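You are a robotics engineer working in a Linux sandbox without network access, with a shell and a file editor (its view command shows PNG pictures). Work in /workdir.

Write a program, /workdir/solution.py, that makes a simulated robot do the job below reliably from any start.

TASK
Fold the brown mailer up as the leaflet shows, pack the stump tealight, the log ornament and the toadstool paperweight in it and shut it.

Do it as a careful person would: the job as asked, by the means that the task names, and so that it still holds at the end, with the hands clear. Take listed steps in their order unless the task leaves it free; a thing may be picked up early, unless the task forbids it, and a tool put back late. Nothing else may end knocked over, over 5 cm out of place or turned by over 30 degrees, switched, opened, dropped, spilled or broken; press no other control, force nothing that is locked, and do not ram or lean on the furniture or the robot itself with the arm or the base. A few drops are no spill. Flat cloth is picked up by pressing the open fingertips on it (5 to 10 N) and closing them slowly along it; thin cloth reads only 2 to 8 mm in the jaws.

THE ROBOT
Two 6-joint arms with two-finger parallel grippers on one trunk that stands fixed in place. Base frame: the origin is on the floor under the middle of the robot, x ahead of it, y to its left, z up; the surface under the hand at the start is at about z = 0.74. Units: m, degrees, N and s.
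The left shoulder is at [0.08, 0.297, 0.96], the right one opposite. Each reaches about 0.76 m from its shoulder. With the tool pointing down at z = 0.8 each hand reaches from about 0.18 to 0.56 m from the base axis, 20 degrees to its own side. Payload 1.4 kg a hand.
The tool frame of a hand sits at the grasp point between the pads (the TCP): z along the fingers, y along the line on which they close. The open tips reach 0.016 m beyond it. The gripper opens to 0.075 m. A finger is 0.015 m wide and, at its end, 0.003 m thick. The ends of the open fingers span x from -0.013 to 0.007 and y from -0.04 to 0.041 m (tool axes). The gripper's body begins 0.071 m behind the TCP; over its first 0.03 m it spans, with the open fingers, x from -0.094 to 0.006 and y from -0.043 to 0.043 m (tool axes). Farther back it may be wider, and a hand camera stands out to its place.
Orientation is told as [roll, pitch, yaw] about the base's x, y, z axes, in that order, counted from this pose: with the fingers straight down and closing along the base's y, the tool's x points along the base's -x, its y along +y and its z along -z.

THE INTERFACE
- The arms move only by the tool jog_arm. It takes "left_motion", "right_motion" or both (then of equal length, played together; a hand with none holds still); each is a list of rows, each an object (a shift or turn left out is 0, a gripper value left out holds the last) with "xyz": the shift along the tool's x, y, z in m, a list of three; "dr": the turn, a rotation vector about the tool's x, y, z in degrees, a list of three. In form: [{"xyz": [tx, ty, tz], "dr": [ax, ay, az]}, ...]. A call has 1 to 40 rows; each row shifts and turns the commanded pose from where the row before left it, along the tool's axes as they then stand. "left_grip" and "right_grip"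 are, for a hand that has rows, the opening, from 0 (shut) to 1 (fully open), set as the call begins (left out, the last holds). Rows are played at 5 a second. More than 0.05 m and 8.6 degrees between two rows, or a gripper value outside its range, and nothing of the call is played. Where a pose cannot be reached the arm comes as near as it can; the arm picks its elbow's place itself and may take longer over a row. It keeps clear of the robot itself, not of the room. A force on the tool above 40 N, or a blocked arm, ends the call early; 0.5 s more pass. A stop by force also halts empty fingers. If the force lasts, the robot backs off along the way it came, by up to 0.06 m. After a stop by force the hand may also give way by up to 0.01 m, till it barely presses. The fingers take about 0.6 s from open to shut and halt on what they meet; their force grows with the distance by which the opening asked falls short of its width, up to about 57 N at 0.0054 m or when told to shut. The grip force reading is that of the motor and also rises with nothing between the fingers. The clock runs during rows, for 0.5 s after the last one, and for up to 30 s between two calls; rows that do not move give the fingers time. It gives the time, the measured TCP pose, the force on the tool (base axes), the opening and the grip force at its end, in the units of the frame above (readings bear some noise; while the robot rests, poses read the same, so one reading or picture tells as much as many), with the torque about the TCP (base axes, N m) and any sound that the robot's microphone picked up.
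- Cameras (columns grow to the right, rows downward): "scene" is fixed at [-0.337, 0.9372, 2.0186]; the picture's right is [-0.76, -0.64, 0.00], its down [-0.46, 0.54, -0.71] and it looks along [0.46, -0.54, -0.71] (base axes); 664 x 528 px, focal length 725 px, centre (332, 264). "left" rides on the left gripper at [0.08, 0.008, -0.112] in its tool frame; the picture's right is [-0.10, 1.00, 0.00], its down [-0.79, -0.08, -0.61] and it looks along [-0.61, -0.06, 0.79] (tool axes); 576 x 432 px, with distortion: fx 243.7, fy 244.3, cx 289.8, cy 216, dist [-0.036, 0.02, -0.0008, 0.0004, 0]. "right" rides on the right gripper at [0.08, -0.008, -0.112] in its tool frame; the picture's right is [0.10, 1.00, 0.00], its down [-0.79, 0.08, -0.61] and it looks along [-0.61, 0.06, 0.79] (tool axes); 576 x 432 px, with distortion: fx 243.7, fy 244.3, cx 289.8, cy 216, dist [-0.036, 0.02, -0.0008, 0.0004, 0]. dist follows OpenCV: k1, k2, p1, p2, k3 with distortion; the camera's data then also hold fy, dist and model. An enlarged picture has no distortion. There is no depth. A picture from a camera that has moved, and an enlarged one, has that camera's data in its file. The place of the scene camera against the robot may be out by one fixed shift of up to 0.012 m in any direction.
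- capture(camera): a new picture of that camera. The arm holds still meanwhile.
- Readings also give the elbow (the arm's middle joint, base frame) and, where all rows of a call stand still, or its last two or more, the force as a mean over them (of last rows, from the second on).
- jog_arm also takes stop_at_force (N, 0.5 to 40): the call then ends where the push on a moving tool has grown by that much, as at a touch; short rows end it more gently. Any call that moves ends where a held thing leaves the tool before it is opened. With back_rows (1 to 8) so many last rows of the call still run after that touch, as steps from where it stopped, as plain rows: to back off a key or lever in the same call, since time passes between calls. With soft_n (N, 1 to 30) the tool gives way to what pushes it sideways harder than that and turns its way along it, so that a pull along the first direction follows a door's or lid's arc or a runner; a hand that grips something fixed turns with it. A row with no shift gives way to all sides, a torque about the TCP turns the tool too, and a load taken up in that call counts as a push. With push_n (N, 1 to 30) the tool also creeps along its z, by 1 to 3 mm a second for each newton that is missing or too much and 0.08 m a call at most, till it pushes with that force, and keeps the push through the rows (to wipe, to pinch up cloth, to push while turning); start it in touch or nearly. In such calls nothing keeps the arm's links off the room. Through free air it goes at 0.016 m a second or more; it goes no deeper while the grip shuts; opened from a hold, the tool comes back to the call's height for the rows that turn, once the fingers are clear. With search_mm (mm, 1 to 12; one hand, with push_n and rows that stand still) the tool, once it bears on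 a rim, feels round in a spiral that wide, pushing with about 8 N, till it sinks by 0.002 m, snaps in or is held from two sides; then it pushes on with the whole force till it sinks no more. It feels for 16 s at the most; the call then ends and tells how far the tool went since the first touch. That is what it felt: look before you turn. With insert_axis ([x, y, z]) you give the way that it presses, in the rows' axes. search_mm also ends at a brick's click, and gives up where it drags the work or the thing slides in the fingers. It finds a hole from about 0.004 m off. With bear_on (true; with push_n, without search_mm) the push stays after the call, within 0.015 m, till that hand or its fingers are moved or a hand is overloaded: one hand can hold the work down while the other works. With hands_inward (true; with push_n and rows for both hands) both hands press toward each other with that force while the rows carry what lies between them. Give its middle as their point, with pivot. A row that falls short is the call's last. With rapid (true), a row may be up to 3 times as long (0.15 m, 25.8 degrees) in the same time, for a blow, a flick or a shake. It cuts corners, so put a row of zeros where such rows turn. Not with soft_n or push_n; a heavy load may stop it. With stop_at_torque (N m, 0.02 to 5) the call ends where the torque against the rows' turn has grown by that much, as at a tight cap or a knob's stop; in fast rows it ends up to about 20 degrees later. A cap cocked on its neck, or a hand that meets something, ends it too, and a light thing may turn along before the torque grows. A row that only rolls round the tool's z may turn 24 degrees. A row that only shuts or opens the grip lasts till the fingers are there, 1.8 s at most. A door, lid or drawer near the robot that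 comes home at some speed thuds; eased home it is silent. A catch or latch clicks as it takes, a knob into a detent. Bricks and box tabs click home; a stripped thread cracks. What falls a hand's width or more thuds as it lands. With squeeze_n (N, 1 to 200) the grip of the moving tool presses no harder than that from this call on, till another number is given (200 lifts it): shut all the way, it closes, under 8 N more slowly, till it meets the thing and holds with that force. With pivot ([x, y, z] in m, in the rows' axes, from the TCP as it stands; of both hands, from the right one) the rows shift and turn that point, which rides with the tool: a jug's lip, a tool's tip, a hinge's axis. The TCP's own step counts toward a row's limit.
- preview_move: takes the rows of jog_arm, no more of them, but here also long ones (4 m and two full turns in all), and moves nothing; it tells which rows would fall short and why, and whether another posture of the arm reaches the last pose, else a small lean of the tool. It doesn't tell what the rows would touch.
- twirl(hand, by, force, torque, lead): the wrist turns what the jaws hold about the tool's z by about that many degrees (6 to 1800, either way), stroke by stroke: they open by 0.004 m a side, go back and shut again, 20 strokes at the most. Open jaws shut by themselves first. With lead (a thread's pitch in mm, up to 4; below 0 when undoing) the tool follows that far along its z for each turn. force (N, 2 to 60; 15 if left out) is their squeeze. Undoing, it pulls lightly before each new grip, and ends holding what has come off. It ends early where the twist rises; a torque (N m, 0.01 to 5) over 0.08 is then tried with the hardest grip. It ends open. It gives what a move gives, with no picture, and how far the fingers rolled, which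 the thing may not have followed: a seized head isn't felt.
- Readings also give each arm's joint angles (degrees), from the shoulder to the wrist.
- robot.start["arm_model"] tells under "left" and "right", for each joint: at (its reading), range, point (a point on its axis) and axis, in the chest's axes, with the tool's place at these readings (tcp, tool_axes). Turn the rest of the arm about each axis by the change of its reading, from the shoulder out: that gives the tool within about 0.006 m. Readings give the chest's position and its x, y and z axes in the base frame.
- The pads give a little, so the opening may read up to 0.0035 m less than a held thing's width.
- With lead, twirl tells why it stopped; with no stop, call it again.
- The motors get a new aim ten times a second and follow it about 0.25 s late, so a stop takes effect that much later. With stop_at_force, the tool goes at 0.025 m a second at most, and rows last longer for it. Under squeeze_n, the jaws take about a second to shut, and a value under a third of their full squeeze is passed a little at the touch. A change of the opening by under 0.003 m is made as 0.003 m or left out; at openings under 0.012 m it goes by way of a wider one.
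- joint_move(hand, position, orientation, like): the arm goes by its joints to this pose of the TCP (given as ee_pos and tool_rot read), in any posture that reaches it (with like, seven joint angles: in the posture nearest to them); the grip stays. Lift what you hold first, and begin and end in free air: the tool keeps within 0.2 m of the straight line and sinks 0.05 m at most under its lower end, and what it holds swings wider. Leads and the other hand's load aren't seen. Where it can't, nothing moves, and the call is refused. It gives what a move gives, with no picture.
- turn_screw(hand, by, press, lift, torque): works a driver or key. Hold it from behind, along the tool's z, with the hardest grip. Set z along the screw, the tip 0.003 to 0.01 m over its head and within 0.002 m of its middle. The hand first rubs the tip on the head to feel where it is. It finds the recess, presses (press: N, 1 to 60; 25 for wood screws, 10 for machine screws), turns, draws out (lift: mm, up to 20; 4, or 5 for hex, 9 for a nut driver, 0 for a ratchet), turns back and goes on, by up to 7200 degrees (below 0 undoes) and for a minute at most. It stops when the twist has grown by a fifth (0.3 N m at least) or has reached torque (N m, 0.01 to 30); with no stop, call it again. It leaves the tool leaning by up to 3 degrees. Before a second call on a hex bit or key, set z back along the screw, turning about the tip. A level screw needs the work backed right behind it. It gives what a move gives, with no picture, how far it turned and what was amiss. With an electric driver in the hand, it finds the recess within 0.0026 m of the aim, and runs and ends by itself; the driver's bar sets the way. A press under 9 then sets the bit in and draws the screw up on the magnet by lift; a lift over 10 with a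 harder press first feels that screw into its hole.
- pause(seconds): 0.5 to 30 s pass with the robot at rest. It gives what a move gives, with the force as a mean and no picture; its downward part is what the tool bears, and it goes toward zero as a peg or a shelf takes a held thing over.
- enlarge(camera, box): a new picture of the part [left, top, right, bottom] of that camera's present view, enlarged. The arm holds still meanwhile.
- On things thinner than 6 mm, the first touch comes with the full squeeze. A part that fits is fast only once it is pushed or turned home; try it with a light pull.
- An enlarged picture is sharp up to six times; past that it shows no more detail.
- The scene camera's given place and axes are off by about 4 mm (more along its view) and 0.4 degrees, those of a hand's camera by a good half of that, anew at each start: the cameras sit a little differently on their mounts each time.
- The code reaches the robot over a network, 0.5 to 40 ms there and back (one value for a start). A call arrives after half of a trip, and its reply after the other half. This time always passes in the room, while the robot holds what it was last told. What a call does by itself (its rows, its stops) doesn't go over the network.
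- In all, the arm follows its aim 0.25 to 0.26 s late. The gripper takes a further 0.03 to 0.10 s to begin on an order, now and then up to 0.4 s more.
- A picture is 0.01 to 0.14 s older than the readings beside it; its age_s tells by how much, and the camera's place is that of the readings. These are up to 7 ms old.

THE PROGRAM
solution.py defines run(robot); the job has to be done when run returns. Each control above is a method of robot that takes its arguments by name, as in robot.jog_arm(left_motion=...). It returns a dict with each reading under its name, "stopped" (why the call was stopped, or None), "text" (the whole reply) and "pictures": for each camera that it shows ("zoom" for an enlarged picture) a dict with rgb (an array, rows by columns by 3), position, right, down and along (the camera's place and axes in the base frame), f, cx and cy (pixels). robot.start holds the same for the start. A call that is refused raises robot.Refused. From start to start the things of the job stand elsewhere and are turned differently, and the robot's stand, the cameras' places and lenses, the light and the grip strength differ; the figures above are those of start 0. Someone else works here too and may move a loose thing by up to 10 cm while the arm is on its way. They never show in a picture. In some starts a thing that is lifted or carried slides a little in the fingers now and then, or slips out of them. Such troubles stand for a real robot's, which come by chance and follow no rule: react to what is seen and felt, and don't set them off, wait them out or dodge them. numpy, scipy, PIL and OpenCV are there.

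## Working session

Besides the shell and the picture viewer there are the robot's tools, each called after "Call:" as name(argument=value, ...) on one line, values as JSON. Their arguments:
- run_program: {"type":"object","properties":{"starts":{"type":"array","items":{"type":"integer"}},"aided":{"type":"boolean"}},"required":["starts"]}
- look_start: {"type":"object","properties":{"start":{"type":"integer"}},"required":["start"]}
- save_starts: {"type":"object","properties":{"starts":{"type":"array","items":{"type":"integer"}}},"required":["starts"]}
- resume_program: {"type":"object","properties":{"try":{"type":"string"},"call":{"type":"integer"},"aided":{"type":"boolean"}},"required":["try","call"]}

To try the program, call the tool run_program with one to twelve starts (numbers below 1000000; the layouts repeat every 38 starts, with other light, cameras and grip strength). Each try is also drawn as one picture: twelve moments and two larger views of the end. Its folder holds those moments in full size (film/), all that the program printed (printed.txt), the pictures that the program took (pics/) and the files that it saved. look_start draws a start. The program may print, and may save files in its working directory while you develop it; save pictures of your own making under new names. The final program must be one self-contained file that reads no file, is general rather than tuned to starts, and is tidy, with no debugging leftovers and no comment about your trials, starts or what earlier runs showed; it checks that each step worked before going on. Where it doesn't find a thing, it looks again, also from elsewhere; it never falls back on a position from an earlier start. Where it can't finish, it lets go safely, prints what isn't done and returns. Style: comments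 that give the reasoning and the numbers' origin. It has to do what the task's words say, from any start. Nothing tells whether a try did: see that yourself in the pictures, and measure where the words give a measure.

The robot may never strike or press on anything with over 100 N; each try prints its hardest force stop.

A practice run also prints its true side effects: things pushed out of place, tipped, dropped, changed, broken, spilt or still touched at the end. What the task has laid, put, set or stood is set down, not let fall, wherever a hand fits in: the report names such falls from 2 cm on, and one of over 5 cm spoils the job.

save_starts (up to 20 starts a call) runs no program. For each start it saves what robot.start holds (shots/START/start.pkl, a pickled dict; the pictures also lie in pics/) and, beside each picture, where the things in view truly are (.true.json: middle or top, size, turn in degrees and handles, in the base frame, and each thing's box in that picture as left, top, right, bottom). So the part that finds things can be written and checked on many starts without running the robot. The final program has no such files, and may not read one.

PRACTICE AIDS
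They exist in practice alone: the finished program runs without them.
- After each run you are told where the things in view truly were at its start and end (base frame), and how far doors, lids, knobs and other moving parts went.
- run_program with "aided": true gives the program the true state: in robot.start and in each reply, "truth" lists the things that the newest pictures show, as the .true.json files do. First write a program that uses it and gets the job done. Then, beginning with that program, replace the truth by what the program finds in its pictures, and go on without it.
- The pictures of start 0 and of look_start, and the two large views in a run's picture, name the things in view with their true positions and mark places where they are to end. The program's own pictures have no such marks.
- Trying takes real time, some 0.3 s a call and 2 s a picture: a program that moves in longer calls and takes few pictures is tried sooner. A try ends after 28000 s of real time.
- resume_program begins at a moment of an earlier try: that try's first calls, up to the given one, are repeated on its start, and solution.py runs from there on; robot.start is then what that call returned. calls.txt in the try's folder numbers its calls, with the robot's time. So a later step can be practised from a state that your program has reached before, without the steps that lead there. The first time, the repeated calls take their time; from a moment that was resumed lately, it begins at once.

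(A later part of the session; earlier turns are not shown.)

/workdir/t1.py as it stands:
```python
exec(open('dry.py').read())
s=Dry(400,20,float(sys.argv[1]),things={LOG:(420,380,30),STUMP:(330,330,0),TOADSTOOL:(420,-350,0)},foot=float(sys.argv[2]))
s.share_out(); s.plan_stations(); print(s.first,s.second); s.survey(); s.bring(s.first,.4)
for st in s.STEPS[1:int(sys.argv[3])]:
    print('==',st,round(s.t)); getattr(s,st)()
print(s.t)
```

```bash
cd /workdir; grep -n "click" dry.py; cat build.sh; cat dev/x0.py; grep -h "SEARCH" -B25 runs/060_start51/log.txt | cut -c1-220 | head -80
```

```text
13:        s.reply={'time':0,'stopped':None,'text':''}; s.robot=s; s.clicks=0; s.lost=set(); s.packed=set(); s.held=s.taken=None
25:    def pinch(s,h,sq,lo,hi,rest=5): s.w[h]=(lo+hi)/2; s.t+=.7+.2*rest; s.clicks+=lo==6
30:        s.w.update(grip or {}); s.clicks+=10<max((grip or {0:0}).values())<11; rep={}; s.t+=.7+.2*rest
#!/bin/bash
# usage: build.sh devfile...   (no argument: the final program)
cd /workdir; cat src/*.py > solution.py; if [ $# -gt 0 ]; then cat dev/x0.py >> solution.py; for f in "$@"; do cat dev/$f.py >> solution.py; done; fi; python3 -m py_compile solution.py


# ---- development helpers
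import builtins, pickle, time, sys, traceback
np.set_printoptions(precision=1, suppress=True, linewidth=200)
_log = open('log.txt', 'w')
_states = open('states.pkl', 'wb') if _log.name == 'log.txt' else None
def log(*a): builtins.print(*a, file=_log, flush=True)
TN = {'front wall': 'front', 'back wall': 'back', 'lid': 'lid', 'tuck flap': 'tuck'}
for _a, _e in (('right', '+'), ('left', '-')):
    TN.update({_a + ' front ear': 'front ear' + _e, _a + ' back ear': 'back ear' + _e, _a + ' outer wall': 'outer' + _e, _a + ' wall top': 'top' + _e, _a + ' inner wall': 'inner' + _e, _a + ' wing': 'wing' + _e, _a + ' lid wing': 'wing' + _e})
def true_angles(r):
    d = {TN.get(t['name'][13:], t['name']): t['now'] for t in r.get('truth', []) if 'now' in t}
    m = true_mailer(r)
    return d if m is None else {**d, 'base': m[3]}
def true_mailer(r):
    for t in r.get('truth', []):
        if t['name'] == 'brown mailer': return np.array([t['centre'][0] * 1000, t['centre'][1] * 1000, t['yaw'], t['tilt']])
def true_things(r): return {t['name']: np.r_[np.array(t['centre']) * 1000, t['yaw'], t['tilt']] for t in r.get('truth', []) if t['name'] in SHAPES}
def abbr(k): return k.replace('front ear', 'fe').replace('back ear', 'be').replace('outer', 'o').replace('inner', 'i').replace('top', 't').replace('wing', 'w').replace('front', 'F').replace('back', 'B')
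def short(d, lim=1.5): return ' '.join('%s%d' % (abbr(k) + ':', round(d[k])) for k in CREASES if k in d and abs(d[k]) > lim)
def ints(a): return '-' if a is None else '(' + ','.join('%d' % round(k) for k in a) + ')'
STATE = None; UNTIL = None
class Spy:
    def __init__(s, robot): s.robot = robot; s.n = 0; s.start = s.last = robot.start; s.Refused = robot.Refused; s.angles = {}; s.things = {}
    def __getattr__(s, name):
        def call(**kw):
            r = getattr(s.robot, name)(**kw); s.n += 1; s.last = r; s.angles.update(true_angles(r)); s.things.update(true_things(r))
            odd = [l for l in r['text'].split('\n') if l and not l.startswith(('time', 'left_', 'right_', 'chest', 'stops so far', 'left joints allow', 'right joints allow'))]
            if odd and name not in ('capture', 'enlarge'): log('!! #%d' % s.n, name, len(kw.get('left_motion', kw.get('right_motion', ()))), ' | '.join(odd)[:300])
            return r
        return call
class Lab(Job):
    step = 0
    def __init__(s, robot):
        super().__init__(Spy(robot))
        if STATE: s.restore()
    def state(s):
        return pickle.dumps({**{k: v for k, v in s.__dict__.items() if k not in ('robot', 'reply', 'last_fit', 'belief')}, 'call': s.robot.n, 'belief': s.belief.__dict__, 'scene0': {**s.scene0, 'rgb': s.scene0['rgb'].shape}})
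    def mark(s, name):
        log('MARK', name, s.robot.n, '%.0fs' % s.reply['time']); open('mark_%s.pkl' % name, 'wb').write(s.state())
    def restore(s):
        import zlib, base64
        d = pickle.loads(zlib.decompress(base64.b64decode(STATE))); s.belief.__dict__.update(d.pop('belief')); s.robot.n = d.pop('call'); s.__dict__.update(d)
        s.scene0['rgb'] = np.zeros(s.scene0['rgb'], np.uint8)
    def move(s, paths, *a, **kw):
        f = sys._getframe(1)
        while f.f_code.co_name in ('steer', 'pinch', '<lambda>', 'brace'): f = f.f_back
        for h, w in paths.items():
            m = min(joint_margin(h, *p) for p in w)
            if m < 0: log('   MARGIN', f.f_code.co_name, h, round(m), [None if joints(h, *p) is None else ints(joints(h, *p)[0]) for p in w if joint_margin(h, *p) == m][:1])
        pickle.dump((s.robot.n, s.state()), _states); _states.flush()
        try: super().move(paths, *a, **kw)
        finally: s.say(f.f_code.co_name + ':%d' % s.robot.n, list(paths) or list(kw.get('grip', ())))
    def say(s, tag, hands=()):
        r = s.reply; o = ['  %.0fs' % r['time'], tag]; W, og = s.bench()
        for h in hands:
            m = np.array([1, SIDE[h], 1]); p, R = s.goal[h]
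            o += [h[0].upper(), ints(m * (W.T @ (p + R @ TIP - og))) + '>' + ints(s.spot(h)), 'F' + ints(-m * (W.T @ s.force(h))), 'w%.1f' % s.opening(h)]
        log(*o, '|', short(true_angles(r)), ints(true_mailer(r)), *[k[0] + ints(v) for k, v in true_things(r).items() if 'take' in tag or 'pack' in tag or 'park' in tag or 'set_down' in tag])
    def shot(s, u=0, v=0, z=20, radius=130):
        return s.look('scene', s.scene_box(s.place((u, v, z)), radius))
    def look(s, camera, box=None):
        v = super().look(camera, box); v.call = s.robot.n
        pickle.dump(dict(view={**{k: x for k, x in v.__dict__.items() if k not in ('warmth', 'hue')}, 'rgb': cv2.imencode('.png', v.rgb)[1]}, state=s.state(), angles=dict(s.robot.angles), things=dict(s.robot.things),
                         reply={k: x for k, x in s.robot.last.items() if k != 'pictures'}), open('view%03d.pkl' % s.robot.n, 'wb'))
        return v
    def observe(s, view, *a, **kw):
        sh = super().observe(view, *a, **kw); s.shares = getattr(s, 'shares', '')[-80:] + ' %.2f' % sh
        return sh
    def calibrate(s):
        super().calibrate(); log('CAL', s.shares, ints(s.mailer), ints(true_mailer(s.robot.start)), s.hues)
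    def plan_stations(s):
        super().plan_stations(); log('PLAN', s.first, s.second, 'foot', s.rear_at(np.arange(-300, 301, 100)), 'table y', s.table[:, 1].min(), s.table[:, 1].max(), {k[0]: (ints(v), s.hand_for[k][0], ints(s.robot.things.get(k))) for k, v in s.things.items()})
    def measure(s, *d, **kw):
        s.shares = ''; m0 = s.mailer; n = s.robot.n + 1; views, share = super().measure(*d, **kw); tr = s.robot.angles; a = s.belief.angles()
        log('SEE', n, s.shares, 'card%d' % (100 * share), ints(s.mailer), 'moved', ints(s.mailer - m0), ' '.join('%s=%d/%s' % (abbr(k), round(a[k]), round(tr[k]) if k in tr else '?') for k in dict.fromkeys(k for g in d for k in np.atleast_1d(g))),
            '| err', short({k: v - tr[k] for k, v in a.items() if k in tr}, 5.5))
        return views, share
    def achieve(s, what, action, *a, **kw):
        def act(k): log('TRY', what, k, s.robot.n); action(k)
        super().achieve(what, act, *a, **kw)
    def withdraw(s): log('!! WITHDRAW', [f.name + ':%d' % f.lineno for f in traceback.extract_tb(sys.exc_info()[2])][-4:]); super().withdraw()
    def park(s, name, zone): log('PARK', name, ints(s.things[name])); super().park(name, zone)
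    def pack(s, name): log('PACK', name, ints(s.things[name])); super().pack(name)
    def search(s, name): log('!! SEARCH', name); return super().search(name)
def run(robot):
    s = Lab(robot)
    try:
        for k in range(s.step, len(s.STEPS)):
            s.step = k; s.mark(s.STEPS[k])
            if s.STEPS[k] == UNTIL: return
            getattr(s, s.STEPS[k])()
        s.shot(0, 0, 50, 120); log('DONE', s.robot.n, '%.0fs' % s.reply['time'], short(s.robot.angles))
    except Failed as e: s.withdraw(); log('FAILED', e); print('FAILED', e)
    except Exception: log('CRASH', traceback.format_exc()); print('CRASH')
  552s take:359 L (17,438,29)>(19,438,32) F(0,0,-1) w45.1 | F:90 B:89 fe+:90 be+:90 o+:90 t+:93 i+:86 (433,-10,-92,0) s(437,33,753,180,0) l(468,428,750,35,0) t(456,-344,750,172,0)
  552s take:360 L (17,438,29)>(18,438,28) F(-1,0,0) w45.1 | F:90 B:89 fe+:90 be+:90 o+:90 t+:93 i+:86 (433,-10,-92,0) s(437,33,753,180,0) l(468,428,750,35,0) t(456,-344,750,172,0)
  555s take:362 L (17,439,-2)>(18,439,1) F(3,0,-8) w44.8 | F:90 B:89 fe+:90 be+:90 o+:90 t+:93 i+:86 o-:90 (433,-10,-92,0) s(437,33,753,180,0) l(468,428,750,35,0) t(456,-344,750,172,0)
  559s take:363 L (17,439,-2)>(21,441,2) F(2,1,-4) w20.5 | F:90 B:89 fe+:90 be+:90 o+:90 t+:93 i+:86 o-:90 (433,-10,-92,0) s(437,33,753,180,0) l(470,427,750,36,0) t(456,-344,750,172,0)
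  560s pack:364 L (20,442,35)>(18,441,27) F(-3,0,0) w20.5 | F:90 B:89 fe+:90 be+:90 o+:90 t+:93 i+:86 (433,-10,-92,0) s(437,33,753,180,0) l(466,427,774,36,1) t(456,-344,750,172,0)
  562s pack:365 L (-6,180,35)>(-6,180,34) F(1,0,1) w20.5 | F:90 B:89 t+:93 fe-:90 be-:90 o-:90 t-:93 i-:86 (433,-10,-92,0) s(437,33,753,180,0) l(432,172,780,-2,1) t(456,-344,750,172,0)
  565s pack:366 L (0,-2,81)>(-2,-1,81) F(2,-2,1) w20.5 | F:90 B:89 fe+:90 o+:90 t+:93 i+:86 fe-:90 o-:90 t-:93 i-:86 (433,-10,-92,0) s(437,33,753,180,0) l(428,-10,826,-3,2) t(456,-344,750,172,0)
  566s pack:367 L (7,-2,35)>(7,-3,35) F(-1,1,0) w20.5 | F:90 B:89 fe+:90 be+:90 o+:90 t+:93 i+:86 o-:90 t-:93 i-:86 (433,-10,-92,0) s(437,33,753,180,0) l(436,-14,780,-3,1) t(456,-344,750,172,0)
  567s set_down:368 L (7,-2,12)>(6,-2,12) F(1,-1,-1) w20.5 | F:90 B:89 fe+:90 be+:90 o+:90 t+:93 i+:86 fe-:90 be-:90 o-:90 i-:86 (433,-10,-92,0) s(437,33,753,180,0) l(435,-13,758,-3,1) t(456,-344,750,172,0)
  568s set_down:369 L (7,-2,4)>(7,-3,8) F(1,0,-1) w20.5 | F:90 B:89 fe+:90 be+:90 o+:90 t+:93 i+:86 fe-:90 be-:90 o-:90 i-:86 (433,-10,-92,0) s(437,33,753,180,0) l(436,-14,753,-3,1) t(456,-344,750,172,0)
  569s set_down:370 L (7,-2,4)>(8,-4,8) F(0,1,0) w26.6 | F:90 B:89 fe+:90 be+:90 o+:90 t+:93 i+:86 fe-:90 be-:90 o-:90 i-:86 (433,-10,-92,0) s(437,33,753,180,0) l(437,-14,753,-3,0) t(456,-344,750,172,0)
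  571s set_down:371 L (7,-2,91)>(7,-2,84) F(-1,0,0) w26.6 | F:90 B:89 fe+:90 be+:90 o+:90 t+:93 i+:86 t-:93 i-:86 (433,-10,-92,0) s(437,33,753,180,0) l(436,-13,753,-3,0) t(456,-344,750,172,0)
  572s pack:372 L (-19,180,123)>(-18,180,121) F(-2,2,1) w26.6 | F:90 t+:93 fe-:90 be-:90 o-:90 t-:93 i-:86 (433,-10,-92,0) s(437,33,753,180,0) l(436,-13,753,-3,0) t(456,-344,750,172,0)
  574s stand_by:373 L (-38,219,200)>(-37,217,201) F(4,1,1) w26.6 R (-22,221,200)>(-23,221,200) F(0,0,-1) w30.4 | fe+:90 be+:90 o+:90 t+:93 i+:86 fe-:90 o-:90 t-:93 i-:86 (433,-10,-92,0)
SEE 374  0.67 0.54 0.61 card98 (433,-4,-92) moved (0,0,0)  | err be+:-9 t-:-8
PACK toadstool paperweight (460,-339,0)
  578s travel:377 R (41,334,68)>(39,332,68) F(1,1,-1) w71.4 | be+:90 o+:90 t+:93 fe-:90 be-:90 o-:90 t-:93 i-:86 (433,-10,-92,0)
  579s take:379 R (40,336,29)>(39,336,31) F(0,0,-1) w71.4 | be+:90 o+:90 t+:93 i+:86 fe-:90 o-:90 t-:93 i-:86 (433,-10,-92,0) s(437,33,753,180,0) l(436,-13,753,-3,0) t(513,-396,750,171,0)
!! WITHDRAW ['<lambda>:2002', 'pack:2154', 'pack:1318', 'take:1255']
  581s withdraw:382 R (39,336,31)>(39,335,31) F(0,0,0) w74.6 | be+:90 o+:90 t+:93 i+:86 fe-:90 o-:90 t-:93 i-:86 (433,-10,-92,0)
  582s withdraw:383 R (39,336,31)>(39,335,31) F(0,0,-1) w74.6 | be+:90 o+:90 t+:93 i+:86 fe-:90 o-:90 t-:93 i-:86 (433,-10,-92,0)
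  583s withdraw:384 R (39,336,110)>(38,336,107) F(0,0,1) w74.6 | be+:90 o+:90 t+:93 fe-:90 o-:90 t-:93 i-:86 (433,-10,-92,0)
  585s withdraw:386 L (-36,218,201)>(-36,217,201) F(0,0,0) w42.6 | be+:90 o+:90 t+:93 fe-:90 o-:90 t-:93 i-:86 (433,-10,-92,0)
  586s withdraw:387 L (-38,225,214)>(-39,224,210) F(0,-1,1) w42.6 | be+:90 o+:90 t+:93 i+:86 fe-:90 o-:90 t-:93 i-:86 (433,-10,-92,0)
  587s withdraw:388 L (-38,225,214)>(-39,224,210) F(0,0,0) w42.6 | be+:90 o+:90 t+:93 i+:86 fe-:90 o-:90 t-:93 i-:86 (433,-10,-92,0)
!! SEARCH toadstool paperweight
```

```bash
cd /workdir; sed -i 's/s.clicks+=10<max((grip or {0:0}).values())<11;/s.clicks+=kw.get("squeeze_n")==10;/' dry.py; sed -n 26,32p dry.py | cut -c1-200; ./build.sh none; python3 t1.py 20 700 8 2>&1 | grep -E "joint|arms|j5|rror" | head; rm -rf src_061; cp -r src src_061
```

```text
    def still_holding(s,n): pass
    lid_height=0
    def take(s,name,g): s.held=name; return super().take(name,g)
    def move(s,paths,step=40,swing=8,grip=None,rest=0,**o):
        s.w.update(grip or {}); s.clicks+=kw.get("squeeze_n")==10; rep={}; s.t+=.7+.2*rest
        def note(k,v,what):
            if k not in rep or v<rep[k][0]: rep[k]=(v,what)
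NameError: name 'kw' is not defined
```

```bash
cd /workdir; sed -i 's/kw.get("squeeze_n")==10/o.get("squeeze_n")==10/' dry.py; python3 t1.py 20 700 8 2>&1 | grep -E "joint|arms|j5|rror" | head; python3 t1.py 20 700 8 2>&1 | tail -3
```

```text
overbend:222 arms 36 (1 j5/plate)
tuck_in:529 card -2 (r0 plate/tuck)
tuck_in:531 card -2 (r0 root-/tuck)
551.7999999999984
```

Call:
run_program(starts=[0,80,9,94,19,25,27,28,34,35,36,75], aided=true)

```text
start 0: the program ran to its end; ended at 694 s after 459 calls; force stops 0; side effects: none; picture: runs/061_start0/film.png
truly, at the start (base frame, m): brown mailer middle [0.444, 0.121, 0.741], turned -66.0 degrees; stump tealight middle [0.555, 0.38, 0.75], turned -37.0 degrees; brown mailer inside top [0.448, 0.122, 0.743], turned -66.0 degrees; log ornament middle [0.369, 0.401, 0.75], turned -105.0 degrees; toadstool paperweight middle [0.46, -0.317, 0.75], turned 6.0 degrees; brown mailer front wall middle [0.368, 0.087, 0.741], turned to 0.0 degrees (shut 90.0, open 0.0); brown mailer right front ear middle [0.416, -0.017, 0.741], turned to -0.0 degrees (shut 90.0, open 0.0); brown mailer left front ear middle [0.323, 0.191, 0.741], turned to -0.0 degrees (shut 90.0, open 0.0); brown mailer left inner wall middle [0.368, 0.292, 0.741], turned to 0.0 degrees (shut 90.0, open 0.0); brown mailer left wall top middle [0.381, 0.263, 0.741], turned to 0.0 degrees (shut 90.0, open 0.0); brown mailer left outer wall middle [0.394, 0.233, 0.741], turned to -0.0 degrees (shut 90.0, open 0.0); brown mailer right outer wall middle [0.495, 0.008, 0.741], turned to -0.0 degrees (shut 90.0, open 0.0); brown mailer right wall top middle [0.508, -0.022, 0.741], turned to 0.0 degrees (shut 90.0, open 0.0); brown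 mailer right inner wall middle [0.521, -0.051, 0.741], turned to 0.0 degrees (shut 90.0, open 0.0); brown mailer left back ear middle [0.473, 0.258, 0.741], turned to 0.0 degrees (shut 90.0, open 0.0); brown mailer back wall middle [0.521, 0.155, 0.741], turned to -0.0 degrees (shut 90.0, open 0.0)
truly, at the end (base frame, m): brown mailer middle [0.427, -0.003, 0.741], turned -91.0 degrees; brown mailer left wall top middle [0.429, 0.087, 0.8], turned to 92.9 degrees (shut 90.0, open 0.0); brown mailer right wall top middle [0.426, -0.093, 0.8], turned to 91.9 degrees (shut 90.0, open 0.0); brown mailer left outer wall middle [0.429, 0.091, 0.771], turned to 89.5 degrees (shut 90.0, open 0.0); brown mailer left front ear middle [0.398, 0.088, 0.77], turned to 89.5 degrees (shut 90.0, open 0.0); brown mailer right outer wall middle [0.426, -0.096, 0.771], turned to 89.5 degrees (shut 90.0, open 0.0); brown mailer left lid wing middle [0.43, 0.078, 0.777], turned to 94.5 degrees (shut 90.0, open 0.0); brown mailer left inner wall middle [0.429, 0.084, 0.771], turned to 86.4 degrees (shut 90.0, open 0.0); brown mailer right lid wing middle [0.427, -0.083, 0.777], turned to 95.0 degrees (shut 90.0, open 0.0); brown mailer right inner wall middle [0.426, -0.089, 0.771], turned to 87.4 degrees (shut 90.0, open 0.0); brown mailer lid middle [0.428, -0.003, 0.798], turned to 91.4 degrees (shut 90.0, open 0.0); brown mailer front wall middle [0.373, -0.002, 0.771], turned to 89.3 degrees (shut 90.0, open 0.0); brown mailer tuck flap middle [0.376, -0.002, 0.77], turned to 88.2 degrees (shut 90.0, open 0.0); brown mailer back wall middle [0.481, -0.004, 0.771], turned to 91.1 degrees (shut 90.0, open 0.0)
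truly, parts that move: brown mailer front wall turns from 90 (shut) to 0 (open) degrees: 0 at the start, -0.1 to 148.4 on the way, 89.3 at the end; brown mailer right front ear turns from 90 (shut) to 0 (open) degrees: -0 at the start, -32.4 to 172 on the way, 89.5 at the end; brown mailer left front ear turns from 90 (shut) to 0 (open) degrees: -0 at the start, -32.4 to 172 on the way, 89.5 at the end; brown mailer left inner wall turns from 90 (shut) to 0 (open) degrees: 0 at the start, 0 to 111.5 on the way, 86.4 at the end; brown mailer left wall top turns from 90 (shut) to 0 (open) degrees: 0 at the start, 0 to 98.4 on the way, 92.9 at the end; brown mailer left outer wall turns from 90 (shut) to 0 (open) degrees: -0 at the start, -0 to 91.4 on the way, 89.5 at the end; brown mailer right outer wall turns from 90 (shut) to 0 (open) degrees: -0 at the start, -0 to 93.7 on the way, 89.5 at the end; brown mailer right wall top turns from 90 (shut) to 0 (open) degrees: 0 at the start, 0 to 95.1 on the way, 91.9 at the end

start 80: the program ran to its end; ended at 746 s after 500 calls; force stops 0; side effects: none; picture: runs/061_start80/film.png
truly, at the start (base frame, m): brown mailer middle [0.323, 0.084, 0.741], turned -30.0 degrees; stump tealight middle [0.328, 0.38, 0.75], turned 110.0 degrees; brown mailer inside top [0.325, 0.088, 0.743], turned -30.0 degrees; log ornament middle [0.243, 0.308, 0.75], turned 117.0 degrees; toadstool paperweight middle [0.321, -0.295, 0.75], turned -4.0 degrees; brown mailer front wall middle [0.281, 0.013, 0.741], turned to 0.0 degrees (shut 90.0, open 0.0); brown mailer right front ear middle [0.38, -0.044, 0.741], turned to -0.0 degrees (shut 90.0, open 0.0); brown mailer left front ear middle [0.184,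 0.071, 0.741], turned to -0.0 degrees (shut 90.0, open 0.0); brown mailer right outer wall middle [0.429, 0.022, 0.741], turned to -0.0 degrees (shut 90.0, open 0.0); brown mailer left outer wall middle [0.217, 0.146, 0.741], turned to -0.0 degrees (shut 90.0, open 0.0); brown mailer left lid wing middle [0.317, 0.28, 0.741], turned to 0.0 degrees (shut 90.0, open 0.0); brown mailer left back ear middle [0.266, 0.213, 0.741], turned to 0.0 degrees (shut 90.0, open 0.0); brown mailer right wall top middle [0.458, 0.006, 0.741], turned to 0.0 degrees (shut 90.0, open 0.0); brown mailer back wall middle [0.365, 0.157, 0.741], turned to -0.0 degrees (shut 90.0, open 0.0); brown mailer left wall top middle [0.188, 0.163, 0.741], turned to -0.0 degrees (shut 90.0, open 0.0); brown mailer right inner wall middle [0.485, -0.01, 0.741], turned to 0.0 degrees (shut 90.0, open 0.0)
truly, at the end (base frame, m): brown mailer middle [0.435, -0.008, 0.741], turned -89.0 degrees; brown mailer right wall top middle [0.436, -0.098, 0.801], turned to 88.0 degrees (shut 90.0, open 0.0); brown mailer left wall top middle [0.433, 0.082, 0.8], turned to 92.7 degrees (shut 90.0, open 0.0); brown mailer right outer wall middle [0.436, -0.102, 0.771], turned to 89.5 degrees (shut 90.0, open 0.0); brown mailer left outer wall middle [0.433, 0.085, 0.771], turned to 89.5 degrees (shut 90.0, open 0.0); brown mailer right front ear middle [0.405, -0.099, 0.77], turned to 89.5 degrees (shut 90.0, open 0.0); brown mailer left front ear middle [0.403, 0.081, 0.77], turned to 89.5 degrees (shut 90.0, open 0.0); brown mailer right lid wing middle [0.437, -0.088, 0.777], turned to 94.8 degrees (shut 90.0, open 0.0); brown mailer right inner wall middle [0.436, -0.095, 0.772], turned to 91.3 degrees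 (shut 90.0, open 0.0); brown mailer left lid wing middle [0.434, 0.072, 0.777], turned to 94.6 degrees (shut 90.0, open 0.0); brown mailer left inner wall middle [0.433, 0.078, 0.771], turned to 86.6 degrees (shut 90.0, open 0.0); brown mailer lid middle [0.435, -0.008, 0.798], turned to 91.4 degrees (shut 90.0, open 0.0); brown mailer front wall middle [0.38, -0.009, 0.771], turned to 89.2 degrees (shut 90.0, open 0.0); brown mailer tuck flap middle [0.383, -0.009, 0.77], turned to 88.2 degrees (shut 90.0, open 0.0); brown mailer back wall middle [0.488, -0.007, 0.771], turned to 91.1 degrees (shut 90.0, open 0.0); mailer leaflet middle [0.696, -0.029, 0.873], turned -94.0 degrees
truly, parts that move: brown mailer front wall turns from 90 (shut) to 0 (open) degrees: 0 at the start, -1.3 to 142.3 on the way, 89.2 at the end; brown mailer right front ear turns from 90 (shut) to 0 (open) degrees: -0 at the start, -14.8 to 172 on the way, 89.5 at the end; brown mailer left front ear turns from 90 (shut) to 0 (open) degrees: -0 at the start, -14.8 to 172 on the way, 89.5 at the end; brown mailer right outer wall turns from 90 (shut) to 0 (open) degrees: -0 at the start, -0 to 95.1 on the way, 89.5 at the end; brown mailer left outer wall turns from 90 (shut) to 0 (open) degrees: -0 at the start, -0 to 92.8 on the way, 89.5 at the end; brown mailer left lid wing turns from 90 (shut) to 0 (open) degrees: 0 at the start, 0 to 172 on the way, 94.6 at the end; brown mailer left back ear turns from 90 (shut) to 0 (open) degrees: 0 at the start, -51.8 to 172 on the way, 89.5 at the end; brown mailer right wall top turns from 90 (shut) to 0 (open) degrees: 0 at the start, 0 to 99.1 on the way, 88 at the end

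start 9: the program ran to its end; ended at 738 s after 493 calls; force stops 0; side effects: none; picture: runs/061_start9/film.png
truly, at the start (base frame, m): brown mailer middle [0.374, 0.022, 0.741], turned -131.0 degrees; stump tealight middle [0.456, 0.319, 0.75], turned 77.0 degrees; brown mailer inside top [0.377, 0.019, 0.743], turned -131.0 degrees; log ornament middle [0.303, 0.261, 0.75], turned -134.0 degrees; toadstool paperweight middle [0.421, -0.309, 0.75], turned -55.0 degrees; brown mailer right outer wall middle [0.293, -0.071, 0.741], turned to -0.0 degrees (shut 90.0, open 0.0); brown mailer right back ear middle [0.362, -0.118, 0.741], turned to 0.0 degrees (shut 90.0, open 0.0); brown mailer right wall top middle [0.272, -0.096, 0.741], turned to 0.0 degrees (shut 90.0, open 0.0); brown mailer right inner wall middle [0.251, -0.12, 0.741], turned to 0.0 degrees (shut 90.0, open 0.0); brown mailer right front ear middle [0.237, -0.01, 0.741], turned to -0.0 degrees (shut 90.0, open 0.0); brown mailer right lid wing middle [0.432, -0.165, 0.741], turned to 0.0 degrees (shut 90.0, open 0.0); brown mailer back wall middle [0.437, -0.033, 0.741], turned to -0.0 degrees (shut 90.0, open 0.0); brown mailer front wall middle [0.311, 0.077, 0.741], turned to 0.0 degrees (shut 90.0, open 0.0); brown mailer lid middle [0.499, -0.086, 0.741], turned to -0.0 degrees (shut 90.0, open 0.0); brown mailer left front ear middle [0.386, 0.162, 0.741], turned to -0.0 degrees (shut 90.0, open 0.0); brown mailer left outer wall middle [0.454, 0.115, 0.741], turned to -0.0 degrees (shut 90.0, open 0.0)
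truly, at the end (base frame, m): brown mailer middle [0.43, 0.003, 0.741], turned -90.0 degrees; brown mailer right wall top middle [0.43, -0.087, 0.801], turned to 86.2 degrees (shut 90.0, open 0.0); brown mailer left wall top middle [0.431, 0.093, 0.8], turned to 92.7 degrees (shut 90.0, open 0.0); brown mailer right outer wall middle [0.43, -0.09, 0.771], turned to 89.5 degrees (shut 90.0, open 0.0); brown mailer right front ear middle [0.399, -0.087, 0.77], turned to 89.5 degrees (shut 90.0, open 0.0); brown mailer right inner wall middle [0.43, -0.083, 0.772], turned to 93.1 degrees (shut 90.0, open 0.0); brown mailer right lid wing middle [0.431, -0.077, 0.777], turned to 94.9 degrees (shut 90.0, open 0.0); brown mailer left outer wall middle [0.431, 0.097, 0.771], turned to 89.5 degrees (shut 90.0, open 0.0); brown mailer left lid wing middle [0.432, 0.083, 0.777], turned to 94.9 degrees (shut 90.0, open 0.0); brown mailer left inner wall middle [0.431, 0.089, 0.771], turned to 86.6 degrees (shut 90.0, open 0.0); brown mailer lid middle [0.431, 0.003, 0.798], turned to 91.4 degrees (shut 90.0, open 0.0); brown mailer front wall middle [0.376, 0.003, 0.771], turned to 89.2 degrees (shut 90.0, open 0.0); brown mailer tuck flap middle [0.379, 0.003, 0.77], turned to 88.2 degrees (shut 90.0, open 0.0); brown mailer back wall middle [0.484, 0.003, 0.771], turned to 91.2 degrees (shut 90.0, open 0.0); mailer leaflet middle [0.735, 0.089, 0.873], turned -83.0 degrees
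truly, parts that move: brown mailer right outer wall turns from 90 (shut) to 0 (open) degrees: -0 at the start, -0 to 90.6 on the way, 89.5 at the end; brown mailer right back ear turns from 90 (shut) to 0 (open) degrees: 0 at the start, -46.9 to 164.3 on the way, 89.5 at the end; brown mailer right wall top turns from 90 (shut) to 0 (open) degrees: 0 at the start, 0 to 88.3 on the way, 86.2 at the end; brown mailer right inner wall turns from 90 (shut) to 0 (open) degrees: 0 at the start, 0 to 111.5 on the way, 93.1 at the end; brown mailer right front ear turns from 90 (shut) to 0 (open) degrees: -0 at the start, -42.1 to 172 on the way, 89.5 at the end; brown mailer right lid wing turns from 90 (shut) to 0 (open) degrees: 0 at the start, 0 to 172 on the way, 94.9 at the end; brown mailer back wall turns from 90 (shut) to 0 (open) degrees: -0 at the start, -0 to 152.1 on the way, 91.2 at the end; brown mailer front wall turns from 90 (shut) to 0 (open) degrees: 0 at the start, -0.1 to 151.2 on the way, 89.2 at the end

start 94: the program ran to its end; ended at 711 s after 474 calls; force stops 0; side effects: none; picture: runs/061_start94/film.png
truly, at the start (base frame, m): brown mailer middle [0.336, 0.093, 0.741], turned -68.0 degrees; stump tealight middle [0.264, 0.384, 0.75], turned 44.0 degrees; brown mailer inside top [0.34, 0.095, 0.743], turned -68.0 degrees; log ornament middle [0.285, 0.511, 0.75], turned -51.0 degrees; toadstool paperweight middle [0.238, -0.148, 0.75], turned 179.0 degrees; brown mailer front wall middle [0.259, 0.062, 0.741], turned to -0.0 degrees (shut 90.0, open 0.0); brown mailer right front ear middle [0.302, -0.043, 0.741], turned to -0.0 degrees (shut 90.0, open 0.0); brown mailer right outer wall middle [0.382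, -0.021, 0.741], turned to -0.0 degrees (shut 90.0, open 0.0); brown mailer right wall top middle [0.394, -0.051, 0.741], turned to 0.0 degrees (shut 90.0, open 0.0); brown mailer left front ear middle [0.217, 0.168, 0.741], turned to -0.0 degrees (shut 90.0, open 0.0); brown mailer back wall middle [0.414, 0.125, 0.741], turned to -0.0 degrees (shut 90.0, open 0.0); brown mailer right inner wall middle [0.406, -0.081, 0.741], turned to 0.0 degrees (shut 90.0, open 0.0); brown mailer left inner wall middle [0.265, 0.268, 0.741], turned to 0.0 degrees (shut 90.0, open 0.0); brown mailer left outer wall middle [0.29, 0.207, 0.741], turned to -0.0 degrees (shut 90.0, open 0.0); brown mailer right back ear middle [0.455, 0.019, 0.741], turned to 0.0 degrees (shut 90.0, open 0.0); brown mailer left wall top middle [0.278, 0.238, 0.741], turned to 0.0 degrees (shut 90.0, open 0.0)
truly, at the end (base frame, m): brown mailer middle [0.444, -0.008, 0.741], turned -90.0 degrees; brown mailer left wall top middle [0.444, 0.083, 0.8], turned to 91.4 degrees (shut 90.0, open 0.0); brown mailer right wall top middle [0.444, -0.098, 0.801], turned to 81.7 degrees (shut 90.0, open 0.0); brown mailer left outer wall middle [0.444, 0.086, 0.771], turned to 89.5 degrees (shut 90.0, open 0.0); brown mailer left front ear middle [0.413, 0.083, 0.77], turned to 89.5 degrees (shut 90.0, open 0.0); brown mailer right outer wall middle [0.444, -0.101, 0.771], turned to 89.6 degrees (shut 90.0, open 0.0); brown mailer left lid wing middle [0.445, 0.073, 0.777], turned to 94.4 degrees (shut 90.0, open 0.0); brown mailer left inner wall middle [0.444, 0.079, 0.771], turned to 87.9 degrees (shut 90.0, open 0.0); brown mailer right inner wall middle [0.444, -0.094, 0.773], turned to 97.6 degrees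 (shut 90.0, open 0.0); brown mailer right lid wing middle [0.444, -0.088, 0.777], turned to 95.0 degrees (shut 90.0, open 0.0); brown mailer lid middle [0.444, -0.008, 0.798], turned to 91.4 degrees (shut 90.0, open 0.0); brown mailer front wall middle [0.389, -0.007, 0.771], turned to 89.3 degrees (shut 90.0, open 0.0); brown mailer tuck flap middle [0.392, -0.007, 0.77], turned to 88.2 degrees (shut 90.0, open 0.0); brown mailer back wall middle [0.497, -0.008, 0.771], turned to 91.1 degrees (shut 90.0, open 0.0); mailer leaflet middle [0.729, 0.082, 0.873], turned -88.0 degrees; resin scale middle [0.38, -0.67, 0.887], turned -90.0 degrees
truly, parts that move: brown mailer front wall turns from 90 (shut) to 0 (open) degrees: -0 at the start, -0.1 to 145 on the way, 89.3 at the end; brown mailer right front ear turns from 90 (shut) to 0 (open) degrees: -0 at the start, -22.1 to 172 on the way, 89.5 at the end; brown mailer right outer wall turns from 90 (shut) to 0 (open) degrees: -0 at the start, -0 to 90.7 on the way, 89.6 at the end; brown mailer right wall top turns from 90 (shut) to 0 (open) degrees: 0 at the start, 0 to 91.7 on the way, 81.7 at the end; brown mailer left front ear turns from 90 (shut) to 0 (open) degrees: -0 at the start, -22.1 to 172 on the way, 89.5 at the end; brown mailer back wall turns from 90 (shut) to 0 (open) degrees: -0 at the start, -0 to 154 on the way, 91.1 at the end; brown mailer right inner wall turns from 90 (shut) to 0 (open) degrees: 0 at the start, -0.1 to 110.9 on the way, 97.6 at the end; brown mailer left inner wall turns from 90 (shut) to 0 (open) degrees: 0 at the start, 0 to 111.3 on the way, 87.9 at the end

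start 19: the program ran to its end; ended at 740 s after 500 calls; force stops 1, the hardest at 40 N; side effects: none; picture: runs/061_start19/film.png
truly, at the start (base frame, m): brown mailer middle [0.323, -0.065, 0.741], turned -18.0 degrees; stump tealight middle [0.444, 0.26, 0.75], turned 160.0 degrees; brown mailer inside top [0.324, -0.061, 0.743], turned -18.0 degrees; log ornament middle [0.253, 0.433, 0.75], turned -161.0 degrees; toadstool paperweight middle [0.469, -0.253, 0.75], turned -12.0 degrees; brown mailer front wall middle [0.297, -0.144, 0.741], turned to 0.0 degrees (shut 90.0, open 0.0); brown mailer left lid wing middle [0.276, 0.125, 0.741], turned to 0.0 degrees (shut 90.0, open 0.0); brown mailer right front ear middle [0.406, -0.178, 0.741], turned to -0.0 degrees (shut 90.0, open 0.0); brown mailer left front ear middle [0.19, -0.108, 0.741], turned to -0.0 degrees (shut 90.0, open 0.0); brown mailer right outer wall middle [0.44, -0.103, 0.741], turned to -0.0 degrees (shut 90.0, open 0.0); brown mailer left outer wall middle [0.206, -0.027, 0.741], turned to -0.0 degrees (shut 90.0, open 0.0); brown mailer back wall middle [0.349, 0.015, 0.741], turned to -0.0 degrees (shut 90.0, open 0.0); brown mailer lid middle [0.374, 0.093, 0.741], turned to -0.0 degrees (shut 90.0, open 0.0); brown mailer tuck flap middle [0.398, 0.167, 0.741], turned to -0.0 degrees (shut 90.0, open 0.0); brown mailer left back ear middle [0.24, 0.049, 0.741], turned to 0.0 degrees (shut 90.0, open 0.0); brown mailer right wall top middle [0.471, -0.113, 0.741], turned to 0.0 degrees (shut 90.0, open 0.0)
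truly, at the end (base frame, m): brown mailer middle [0.436, 0.004, 0.741], turned -88.0 degrees; brown mailer right wall top middle [0.438, -0.086, 0.801], turned to 79.3 degrees (shut 90.0, open 0.0); brown mailer left wall top middle [0.433, 0.094, 0.8], turned to 91.8 degrees (shut 90.0, open 0.0); brown mailer right front ear middle [0.408, -0.087, 0.77], turned to 89.5 degrees (shut 90.0, open 0.0); brown mailer right outer wall middle [0.438, -0.089, 0.771], turned to 89.6 degrees (shut 90.0, open 0.0); brown mailer right inner wall middle [0.438, -0.082, 0.773], turned to 99.9 degrees (shut 90.0, open 0.0); brown mailer right lid wing middle [0.439, -0.076, 0.777], turned to 94.8 degrees (shut 90.0, open 0.0); brown mailer left outer wall middle [0.433, 0.098, 0.771], turned to 89.5 degrees (shut 90.0, open 0.0); brown mailer left front ear middle [0.403, 0.094, 0.77], turned to 89.5 degrees (shut 90.0, open 0.0); brown mailer left lid wing middle [0.434, 0.085, 0.777], turned to 94.5 degrees (shut 90.0, open 0.0); brown mailer left inner wall middle [0.433, 0.091, 0.771], turned to 87.5 degrees (shut 90.0, open 0.0); brown mailer lid middle [0.436, 0.004, 0.798], turned to 91.4 degrees (shut 90.0, open 0.0); brown mailer front wall middle [0.381, 0.003, 0.771], turned to 89.3 degrees (shut 90.0, open 0.0); brown mailer tuck flap middle [0.384, 0.003, 0.77], turned to 88.1 degrees (shut 90.0, open 0.0); brown mailer back wall middle [0.489, 0.006, 0.771], turned to 91.1 degrees (shut 90.0, open 0.0); mailer leaflet middle [0.705, -0.033, 0.873], turned -93.0 degrees
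truly, parts that move: brown mailer front wall turns from 90 (shut) to 0 (open) degrees: 0 at the start, -0.3 to 148.9 on the way, 89.3 at the end; brown mailer left lid wing turns from 90 (shut) to 0 (open) degrees: 0 at the start, 0 to 172 on the way, 94.5 at the end; brown mailer right front ear turns from 90 (shut) to 0 (open) degrees: -0 at the start, -33.2 to 172 on the way, 89.5 at the end; brown mailer left front ear turns from 90 (shut) to 0 (open) degrees: -0 at the start, -33.2 to 172 on the way, 89.5 at the end; brown mailer right outer wall turns from 90 (shut) to 0 (open) degrees: -0 at the start, -0 to 95.9 on the way, 89.6 at the end; brown mailer left outer wall turns from 90 (shut) to 0 (open) degrees: -0 at the start, -0 to 96 on the way, 89.5 at the end; brown mailer back wall turns from 90 (shut) to 0 (open) degrees: -0 at the start, -0 to 153.9 on the way, 91.1 at the end; brown mailer lid turns from 90 (shut) to 0 (open) degrees: -0 at the start, -35.5 to 91.5 on the way, 91.4 at the end

start 25: the program ran to its end; ended at 757 s after 500 calls; force stops 0; side effects: none; picture: runs/061_start25/film.png
truly, at the start (base frame, m): brown mailer middle [0.375, 0.024, 0.741], turned -74.0 degrees; stump tealight middle [0.395, 0.351, 0.75], turned 171.0 degrees; brown mailer inside top [0.379, 0.025, 0.743], turned -74.0 degrees; log ornament middle [0.594, 0.3, 0.75], turned 91.0 degrees; toadstool paperweight middle [0.539, -0.203, 0.75], turned -149.0 degrees; brown mailer left inner wall middle [0.325, 0.205, 0.741], turned to 0.0 degrees (shut 90.0, open 0.0); brown mailer left wall top middle [0.333, 0.174, 0.741], turned to 0.0 degrees (shut 90.0, open 0.0); brown mailer left outer wall middle [0.342, 0.142, 0.741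], turned to -0.0 degrees (shut 90.0, open 0.0); brown mailer left back ear middle [0.424, 0.155, 0.741], turned to 0.0 degrees (shut 90.0, open 0.0); brown mailer left front ear middle [0.265, 0.111, 0.741], turned to -0.0 degrees (shut 90.0, open 0.0); brown mailer left lid wing middle [0.507, 0.168, 0.741], turned to 0.0 degrees (shut 90.0, open 0.0); brown mailer back wall middle [0.456, 0.046, 0.741], turned to -0.0 degrees (shut 90.0, open 0.0); brown mailer lid middle [0.534, 0.068, 0.741], turned to -0.0 degrees (shut 90.0, open 0.0); brown mailer front wall middle [0.295, 0.002, 0.741], turned to -0.0 degrees (shut 90.0, open 0.0); resin scale middle [0.38, -0.72, 0.887], turned -90.0 degrees; brown mailer tuck flap middle [0.61, 0.089, 0.741], turned to -0.0 degrees (shut 90.0, open 0.0)
truly, at the end (base frame, m): brown mailer middle [0.429, -0.006, 0.741], turned -90.0 degrees; brown mailer right wall top middle [0.429, -0.097, 0.8], turned to 90.5 degrees (shut 90.0, open 0.0); brown mailer left wall top middle [0.429, 0.084, 0.8], turned to 91.9 degrees (shut 90.0, open 0.0); brown mailer right outer wall middle [0.429, -0.1, 0.771], turned to 89.5 degrees (shut 90.0, open 0.0); brown mailer left outer wall middle [0.429, 0.087, 0.771], turned to 89.5 degrees (shut 90.0, open 0.0); brown mailer left front ear middle [0.399, 0.084, 0.77], turned to 89.5 degrees (shut 90.0, open 0.0); brown mailer right lid wing middle [0.43, -0.087, 0.777], turned to 94.9 degrees (shut 90.0, open 0.0); brown mailer right inner wall middle [0.429, -0.093, 0.771], turned to 88.8 degrees (shut 90.0, open 0.0); brown mailer left lid wing middle [0.43, 0.074, 0.777], turned to 94.6 degrees (shut 90.0, open 0.0); brown mailer left inner wall middle [0.429, 0.08, 0.771], turned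 to 87.4 degrees (shut 90.0, open 0.0); brown mailer lid middle [0.43, -0.006, 0.798], turned to 91.4 degrees (shut 90.0, open 0.0); brown mailer front wall middle [0.375, -0.006, 0.771], turned to 89.2 degrees (shut 90.0, open 0.0); brown mailer tuck flap middle [0.378, -0.006, 0.77], turned to 88.2 degrees (shut 90.0, open 0.0); brown mailer back wall middle [0.483, -0.006, 0.771], turned to 91.1 degrees (shut 90.0, open 0.0); mailer leaflet middle [0.747, 0.0, 0.873], turned -95.0 degrees
truly, parts that move: brown mailer left inner wall turns from 90 (shut) to 0 (open) degrees: 0 at the start, -0.3 to 111.8 on the way, 87.4 at the end; brown mailer left wall top turns from 90 (shut) to 0 (open) degrees: 0 at the start, -0.4 to 99 on the way, 91.9 at the end; brown mailer left outer wall turns from 90 (shut) to 0 (open) degrees: -0 at the start, -0 to 92.3 on the way, 89.5 at the end; brown mailer left back ear turns from 90 (shut) to 0 (open) degrees: 0 at the start, -64 to 172 on the way, 89.5 at the end; brown mailer left front ear turns from 90 (shut) to 0 (open) degrees: -0 at the start, -31.8 to 172 on the way, 89.5 at the end; brown mailer left lid wing turns from 90 (shut) to 0 (open) degrees: 0 at the start, 0 to 172 on the way, 94.6 at the end; brown mailer back wall turns from 90 (shut) to 0 (open) degrees: -0 at the start, -0 to 156.9 on the way, 91.1 at the end; brown mailer lid turns from 90 (shut) to 0 (open) degrees: -0 at the start, -35.7 to 91.4 on the way, 91.4 at the end

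start 27: the program ran to its end; ended at 736 s after 484 calls; force stops 0; side effects: none; picture: runs/061_start27/film.png
truly, at the start (base frame, m): brown mailer middle [0.35, 0.102, 0.741], turned -80.0 degrees; stump tealight middle [0.568, 0.289, 0.75], turned -173.0 degrees; brown mailer inside top [0.354, 0.102, 0.743], turned -80.0 degrees; log ornament middle [0.376, 0.467, 0.75], turned 124.0 degrees; toadstool paperweight middle [0.473, -0.163, 0.75], turned -138.0 degrees; brown mailer right front ear middle [0.288, -0.024, 0.741], turned to -0.0 degrees (shut 90.0, open 0.0); brown mailer left inner wall middle [0.319, 0.287, 0.741], turned to 0.0 degrees (shut 90.0, open 0.0); brown mailer left wall top middle [0.324, 0.255, 0.741], turned to 0.0 degrees (shut 90.0, open 0.0); brown mailer left outer wall middle [0.33, 0.223, 0.741], turned to -0.0 degrees (shut 90.0, open 0.0); brown mailer left front ear middle [0.25, 0.2, 0.741], turned to -0.0 degrees (shut 90.0, open 0.0); brown mailer right outer wall middle [0.371, -0.02, 0.741], turned to -0.0 degrees (shut 90.0, open 0.0); brown mailer front wall middle [0.268, 0.088, 0.741], turned to -0.0 degrees (shut 90.0, open 0.0); brown mailer right wall top middle [0.376, -0.052, 0.741], turned to 0.0 degrees (shut 90.0, open 0.0); brown mailer right inner wall middle [0.382, -0.084, 0.741], turned to 0.0 degrees (shut 90.0, open 0.0); brown mailer left back ear middle [0.412, 0.227, 0.741], turned to 0.0 degrees (shut 90.0, open 0.0); brown mailer right back ear middle [0.45, 0.003, 0.741], turned to 0.0 degrees (shut 90.0, open 0.0)
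truly, at the end (base frame, m): brown mailer middle [0.441, -0.001, 0.741], turned -92.0 degrees; brown mailer left wall top middle [0.443, 0.09, 0.8], turned to 92.7 degrees (shut 90.0, open 0.0); brown mailer right wall top middle [0.438, -0.091, 0.801], turned to 86.6 degrees (shut 90.0, open 0.0); brown mailer left front ear middle [0.413, 0.09, 0.77], turned to 89.5 degrees (shut 90.0, open 0.0); brown mailer left outer wall middle [0.443, 0.093, 0.771], turned to 89.5 degrees (shut 90.0, open 0.0); brown mailer right outer wall middle [0.438, -0.094, 0.771], turned to 89.5 degrees (shut 90.0, open 0.0); brown mailer left inner wall middle [0.443, 0.086, 0.771], turned to 86.6 degrees (shut 90.0, open 0.0); brown mailer left lid wing middle [0.444, 0.079, 0.777], turned to 95.1 degrees (shut 90.0, open 0.0); brown mailer right inner wall middle [0.439, -0.087, 0.772], turned to 92.7 degrees (shut 90.0, open 0.0); brown mailer right lid wing middle [0.44, -0.081, 0.777], turned to 95.3 degrees (shut 90.0, open 0.0); brown mailer lid middle [0.441, -0.001, 0.798], turned to 91.4 degrees (shut 90.0, open 0.0); brown mailer front wall middle [0.387, 0.001, 0.771], turned to 89.2 degrees (shut 90.0, open 0.0); brown mailer tuck flap middle [0.39, 0.001, 0.77], turned to 88.2 degrees (shut 90.0, open 0.0); brown mailer back wall middle [0.494, -0.002, 0.771], turned to 91.1 degrees (shut 90.0, open 0.0); mailer leaflet middle [0.784, 0.125, 0.873], turned -88.0 degrees
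truly, parts that move: brown mailer right front ear turns from 90 (shut) to 0 (open) degrees: -0 at the start, -21.2 to 172 on the way, 89.5 at the end; brown mailer left inner wall turns from 90 (shut) to 0 (open) degrees: 0 at the start, 0 to 111.7 on the way, 86.6 at the end; brown mailer left wall top turns from 90 (shut) to 0 (open) degrees: 0 at the start, 0 to 99.1 on the way, 92.7 at the end; brown mailer left outer wall turns from 90 (shut) to 0 (open) degrees: -0 at the start, -0 to 91.1 on the way, 89.5 at the end; brown mailer left front ear turns from 90 (shut) to 0 (open) degrees: -0 at the start, -21.2 to 172 on the way, 89.5 at the end; brown mailer right outer wall turns from 90 (shut) to 0 (open) degrees: -0 at the start, -0 to 93.3 on the way, 89.5 at the end; brown mailer front wall turns from 90 (shut) to 0 (open) degrees: -0 at the start, -0.1 to 144.9 on the way, 89.2 at the end; brown mailer right wall top turns from 90 (shut) to 0 (open) degrees: 0 at the start, 0 to 95.3 on the way, 86.6 at the end

start 28: the program ran to its end; ended at 759 s after 507 calls; force stops 0; side effects: none; picture: runs/061_start28/film.png
truly, at the start (base frame, m): brown mailer middle [0.481, 0.062, 0.741], turned -60.0 degrees; stump tealight middle [0.449, 0.503, 0.75], turned -50.0 degrees; brown mailer inside top [0.485, 0.064, 0.743], turned -60.0 degrees; log ornament middle [0.366, 0.322, 0.75], turned -38.0 degrees; toadstool paperweight middle [0.414, -0.226, 0.75], turned -53.0 degrees; brown mailer front wall middle [0.409, 0.02, 0.741], turned to -0.0 degrees (shut 90.0, open 0.0); brown mailer left front ear middle [0.353, 0.119, 0.741], turned to -0.0 degrees (shut 90.0, open 0.0); brown mailer left inner wall middle [0.387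, 0.225, 0.741], turned to 0.0 degrees (shut 90.0, open 0.0); brown mailer left wall top middle [0.403, 0.197, 0.741], turned to 0.0 degrees (shut 90.0, open 0.0); brown mailer right front ear middle [0.467, -0.077, 0.741], turned to -0.0 degrees (shut 90.0, open 0.0); brown mailer left outer wall middle [0.419, 0.169, 0.741], turned to -0.0 degrees (shut 90.0, open 0.0); brown mailer left back ear middle [0.495, 0.202, 0.741], turned to 0.0 degrees (shut 90.0, open 0.0); brown mailer right outer wall middle [0.543, -0.044, 0.741], turned to -0.0 degrees (shut 90.0, open 0.0); brown mailer right wall top middle [0.559, -0.073, 0.741], turned to 0.0 degrees (shut 90.0, open 0.0); brown mailer back wall middle [0.553, 0.104, 0.741], turned to -0.0 degrees (shut 90.0, open 0.0); brown mailer left lid wing middle [0.573, 0.235, 0.741], turned to 0.0 degrees (shut 90.0, open 0.0)
truly, at the end (base frame, m): brown mailer middle [0.437, -0.008, 0.741], turned -90.0 degrees; brown mailer right wall top middle [0.436, -0.098, 0.8], turned to 91.6 degrees (shut 90.0, open 0.0); brown mailer left wall top middle [0.437, 0.082, 0.8], turned to 91.9 degrees (shut 90.0, open 0.0); brown mailer right outer wall middle [0.436, -0.102, 0.771], turned to 89.5 degrees (shut 90.0, open 0.0); brown mailer right front ear middle [0.406, -0.098, 0.77], turned to 89.5 degrees (shut 90.0, open 0.0); brown mailer left outer wall middle [0.437, 0.085, 0.771], turned to 89.5 degrees (shut 90.0, open 0.0); brown mailer left front ear middle [0.406, 0.082, 0.77], turned to 89.5 degrees (shut 90.0, open 0.0); brown mailer right lid wing middle [0.437, -0.088, 0.777], turned to 94.8 degrees (shut 90.0, open 0.0); brown mailer right inner wall middle [0.436, -0.095, 0.771], turned to 87.7 degrees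 (shut 90.0, open 0.0); brown mailer left lid wing middle [0.437, 0.072, 0.777], turned to 94.8 degrees (shut 90.0, open 0.0); brown mailer left inner wall middle [0.437, 0.078, 0.771], turned to 87.4 degrees (shut 90.0, open 0.0); brown mailer lid middle [0.437, -0.008, 0.798], turned to 91.4 degrees (shut 90.0, open 0.0); brown mailer front wall middle [0.382, -0.008, 0.771], turned to 89.2 degrees (shut 90.0, open 0.0); brown mailer tuck flap middle [0.385, -0.008, 0.77], turned to 88.2 degrees (shut 90.0, open 0.0); brown mailer back wall middle [0.49, -0.008, 0.771], turned to 91.2 degrees (shut 90.0, open 0.0); resin scale middle [0.48, -0.67, 0.887], turned -90.0 degrees
truly, parts that move: brown mailer front wall turns from 90 (shut) to 0 (open) degrees: -0 at the start, -0.1 to 145.2 on the way, 89.2 at the end; brown mailer left front ear turns from 90 (shut) to 0 (open) degrees: -0 at the start, -22.3 to 172 on the way, 89.5 at the end; brown mailer left inner wall turns from 90 (shut) to 0 (open) degrees: 0 at the start, 0 to 111.4 on the way, 87.4 at the end; brown mailer left wall top turns from 90 (shut) to 0 (open) degrees: 0 at the start, 0 to 99.1 on the way, 91.9 at the end; brown mailer right front ear turns from 90 (shut) to 0 (open) degrees: -0 at the start, -22.3 to 172 on the way, 89.5 at the end; brown mailer left outer wall turns from 90 (shut) to 0 (open) degrees: -0 at the start, -0 to 95.2 on the way, 89.5 at the end; brown mailer left back ear turns from 90 (shut) to 0 (open) degrees: 0 at the start, -57.4 to 172 on the way, 89.5 at the end; brown mailer right outer wall turns from 90 (shut) to 0 (open) degrees: -0 at the start, -0 to 90.5 on the way, 89.5 at the end

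start 34: the program ran to its end; ended at 727 s after 495 calls; force stops 0; side effects: none; picture: runs/061_start34/film.png
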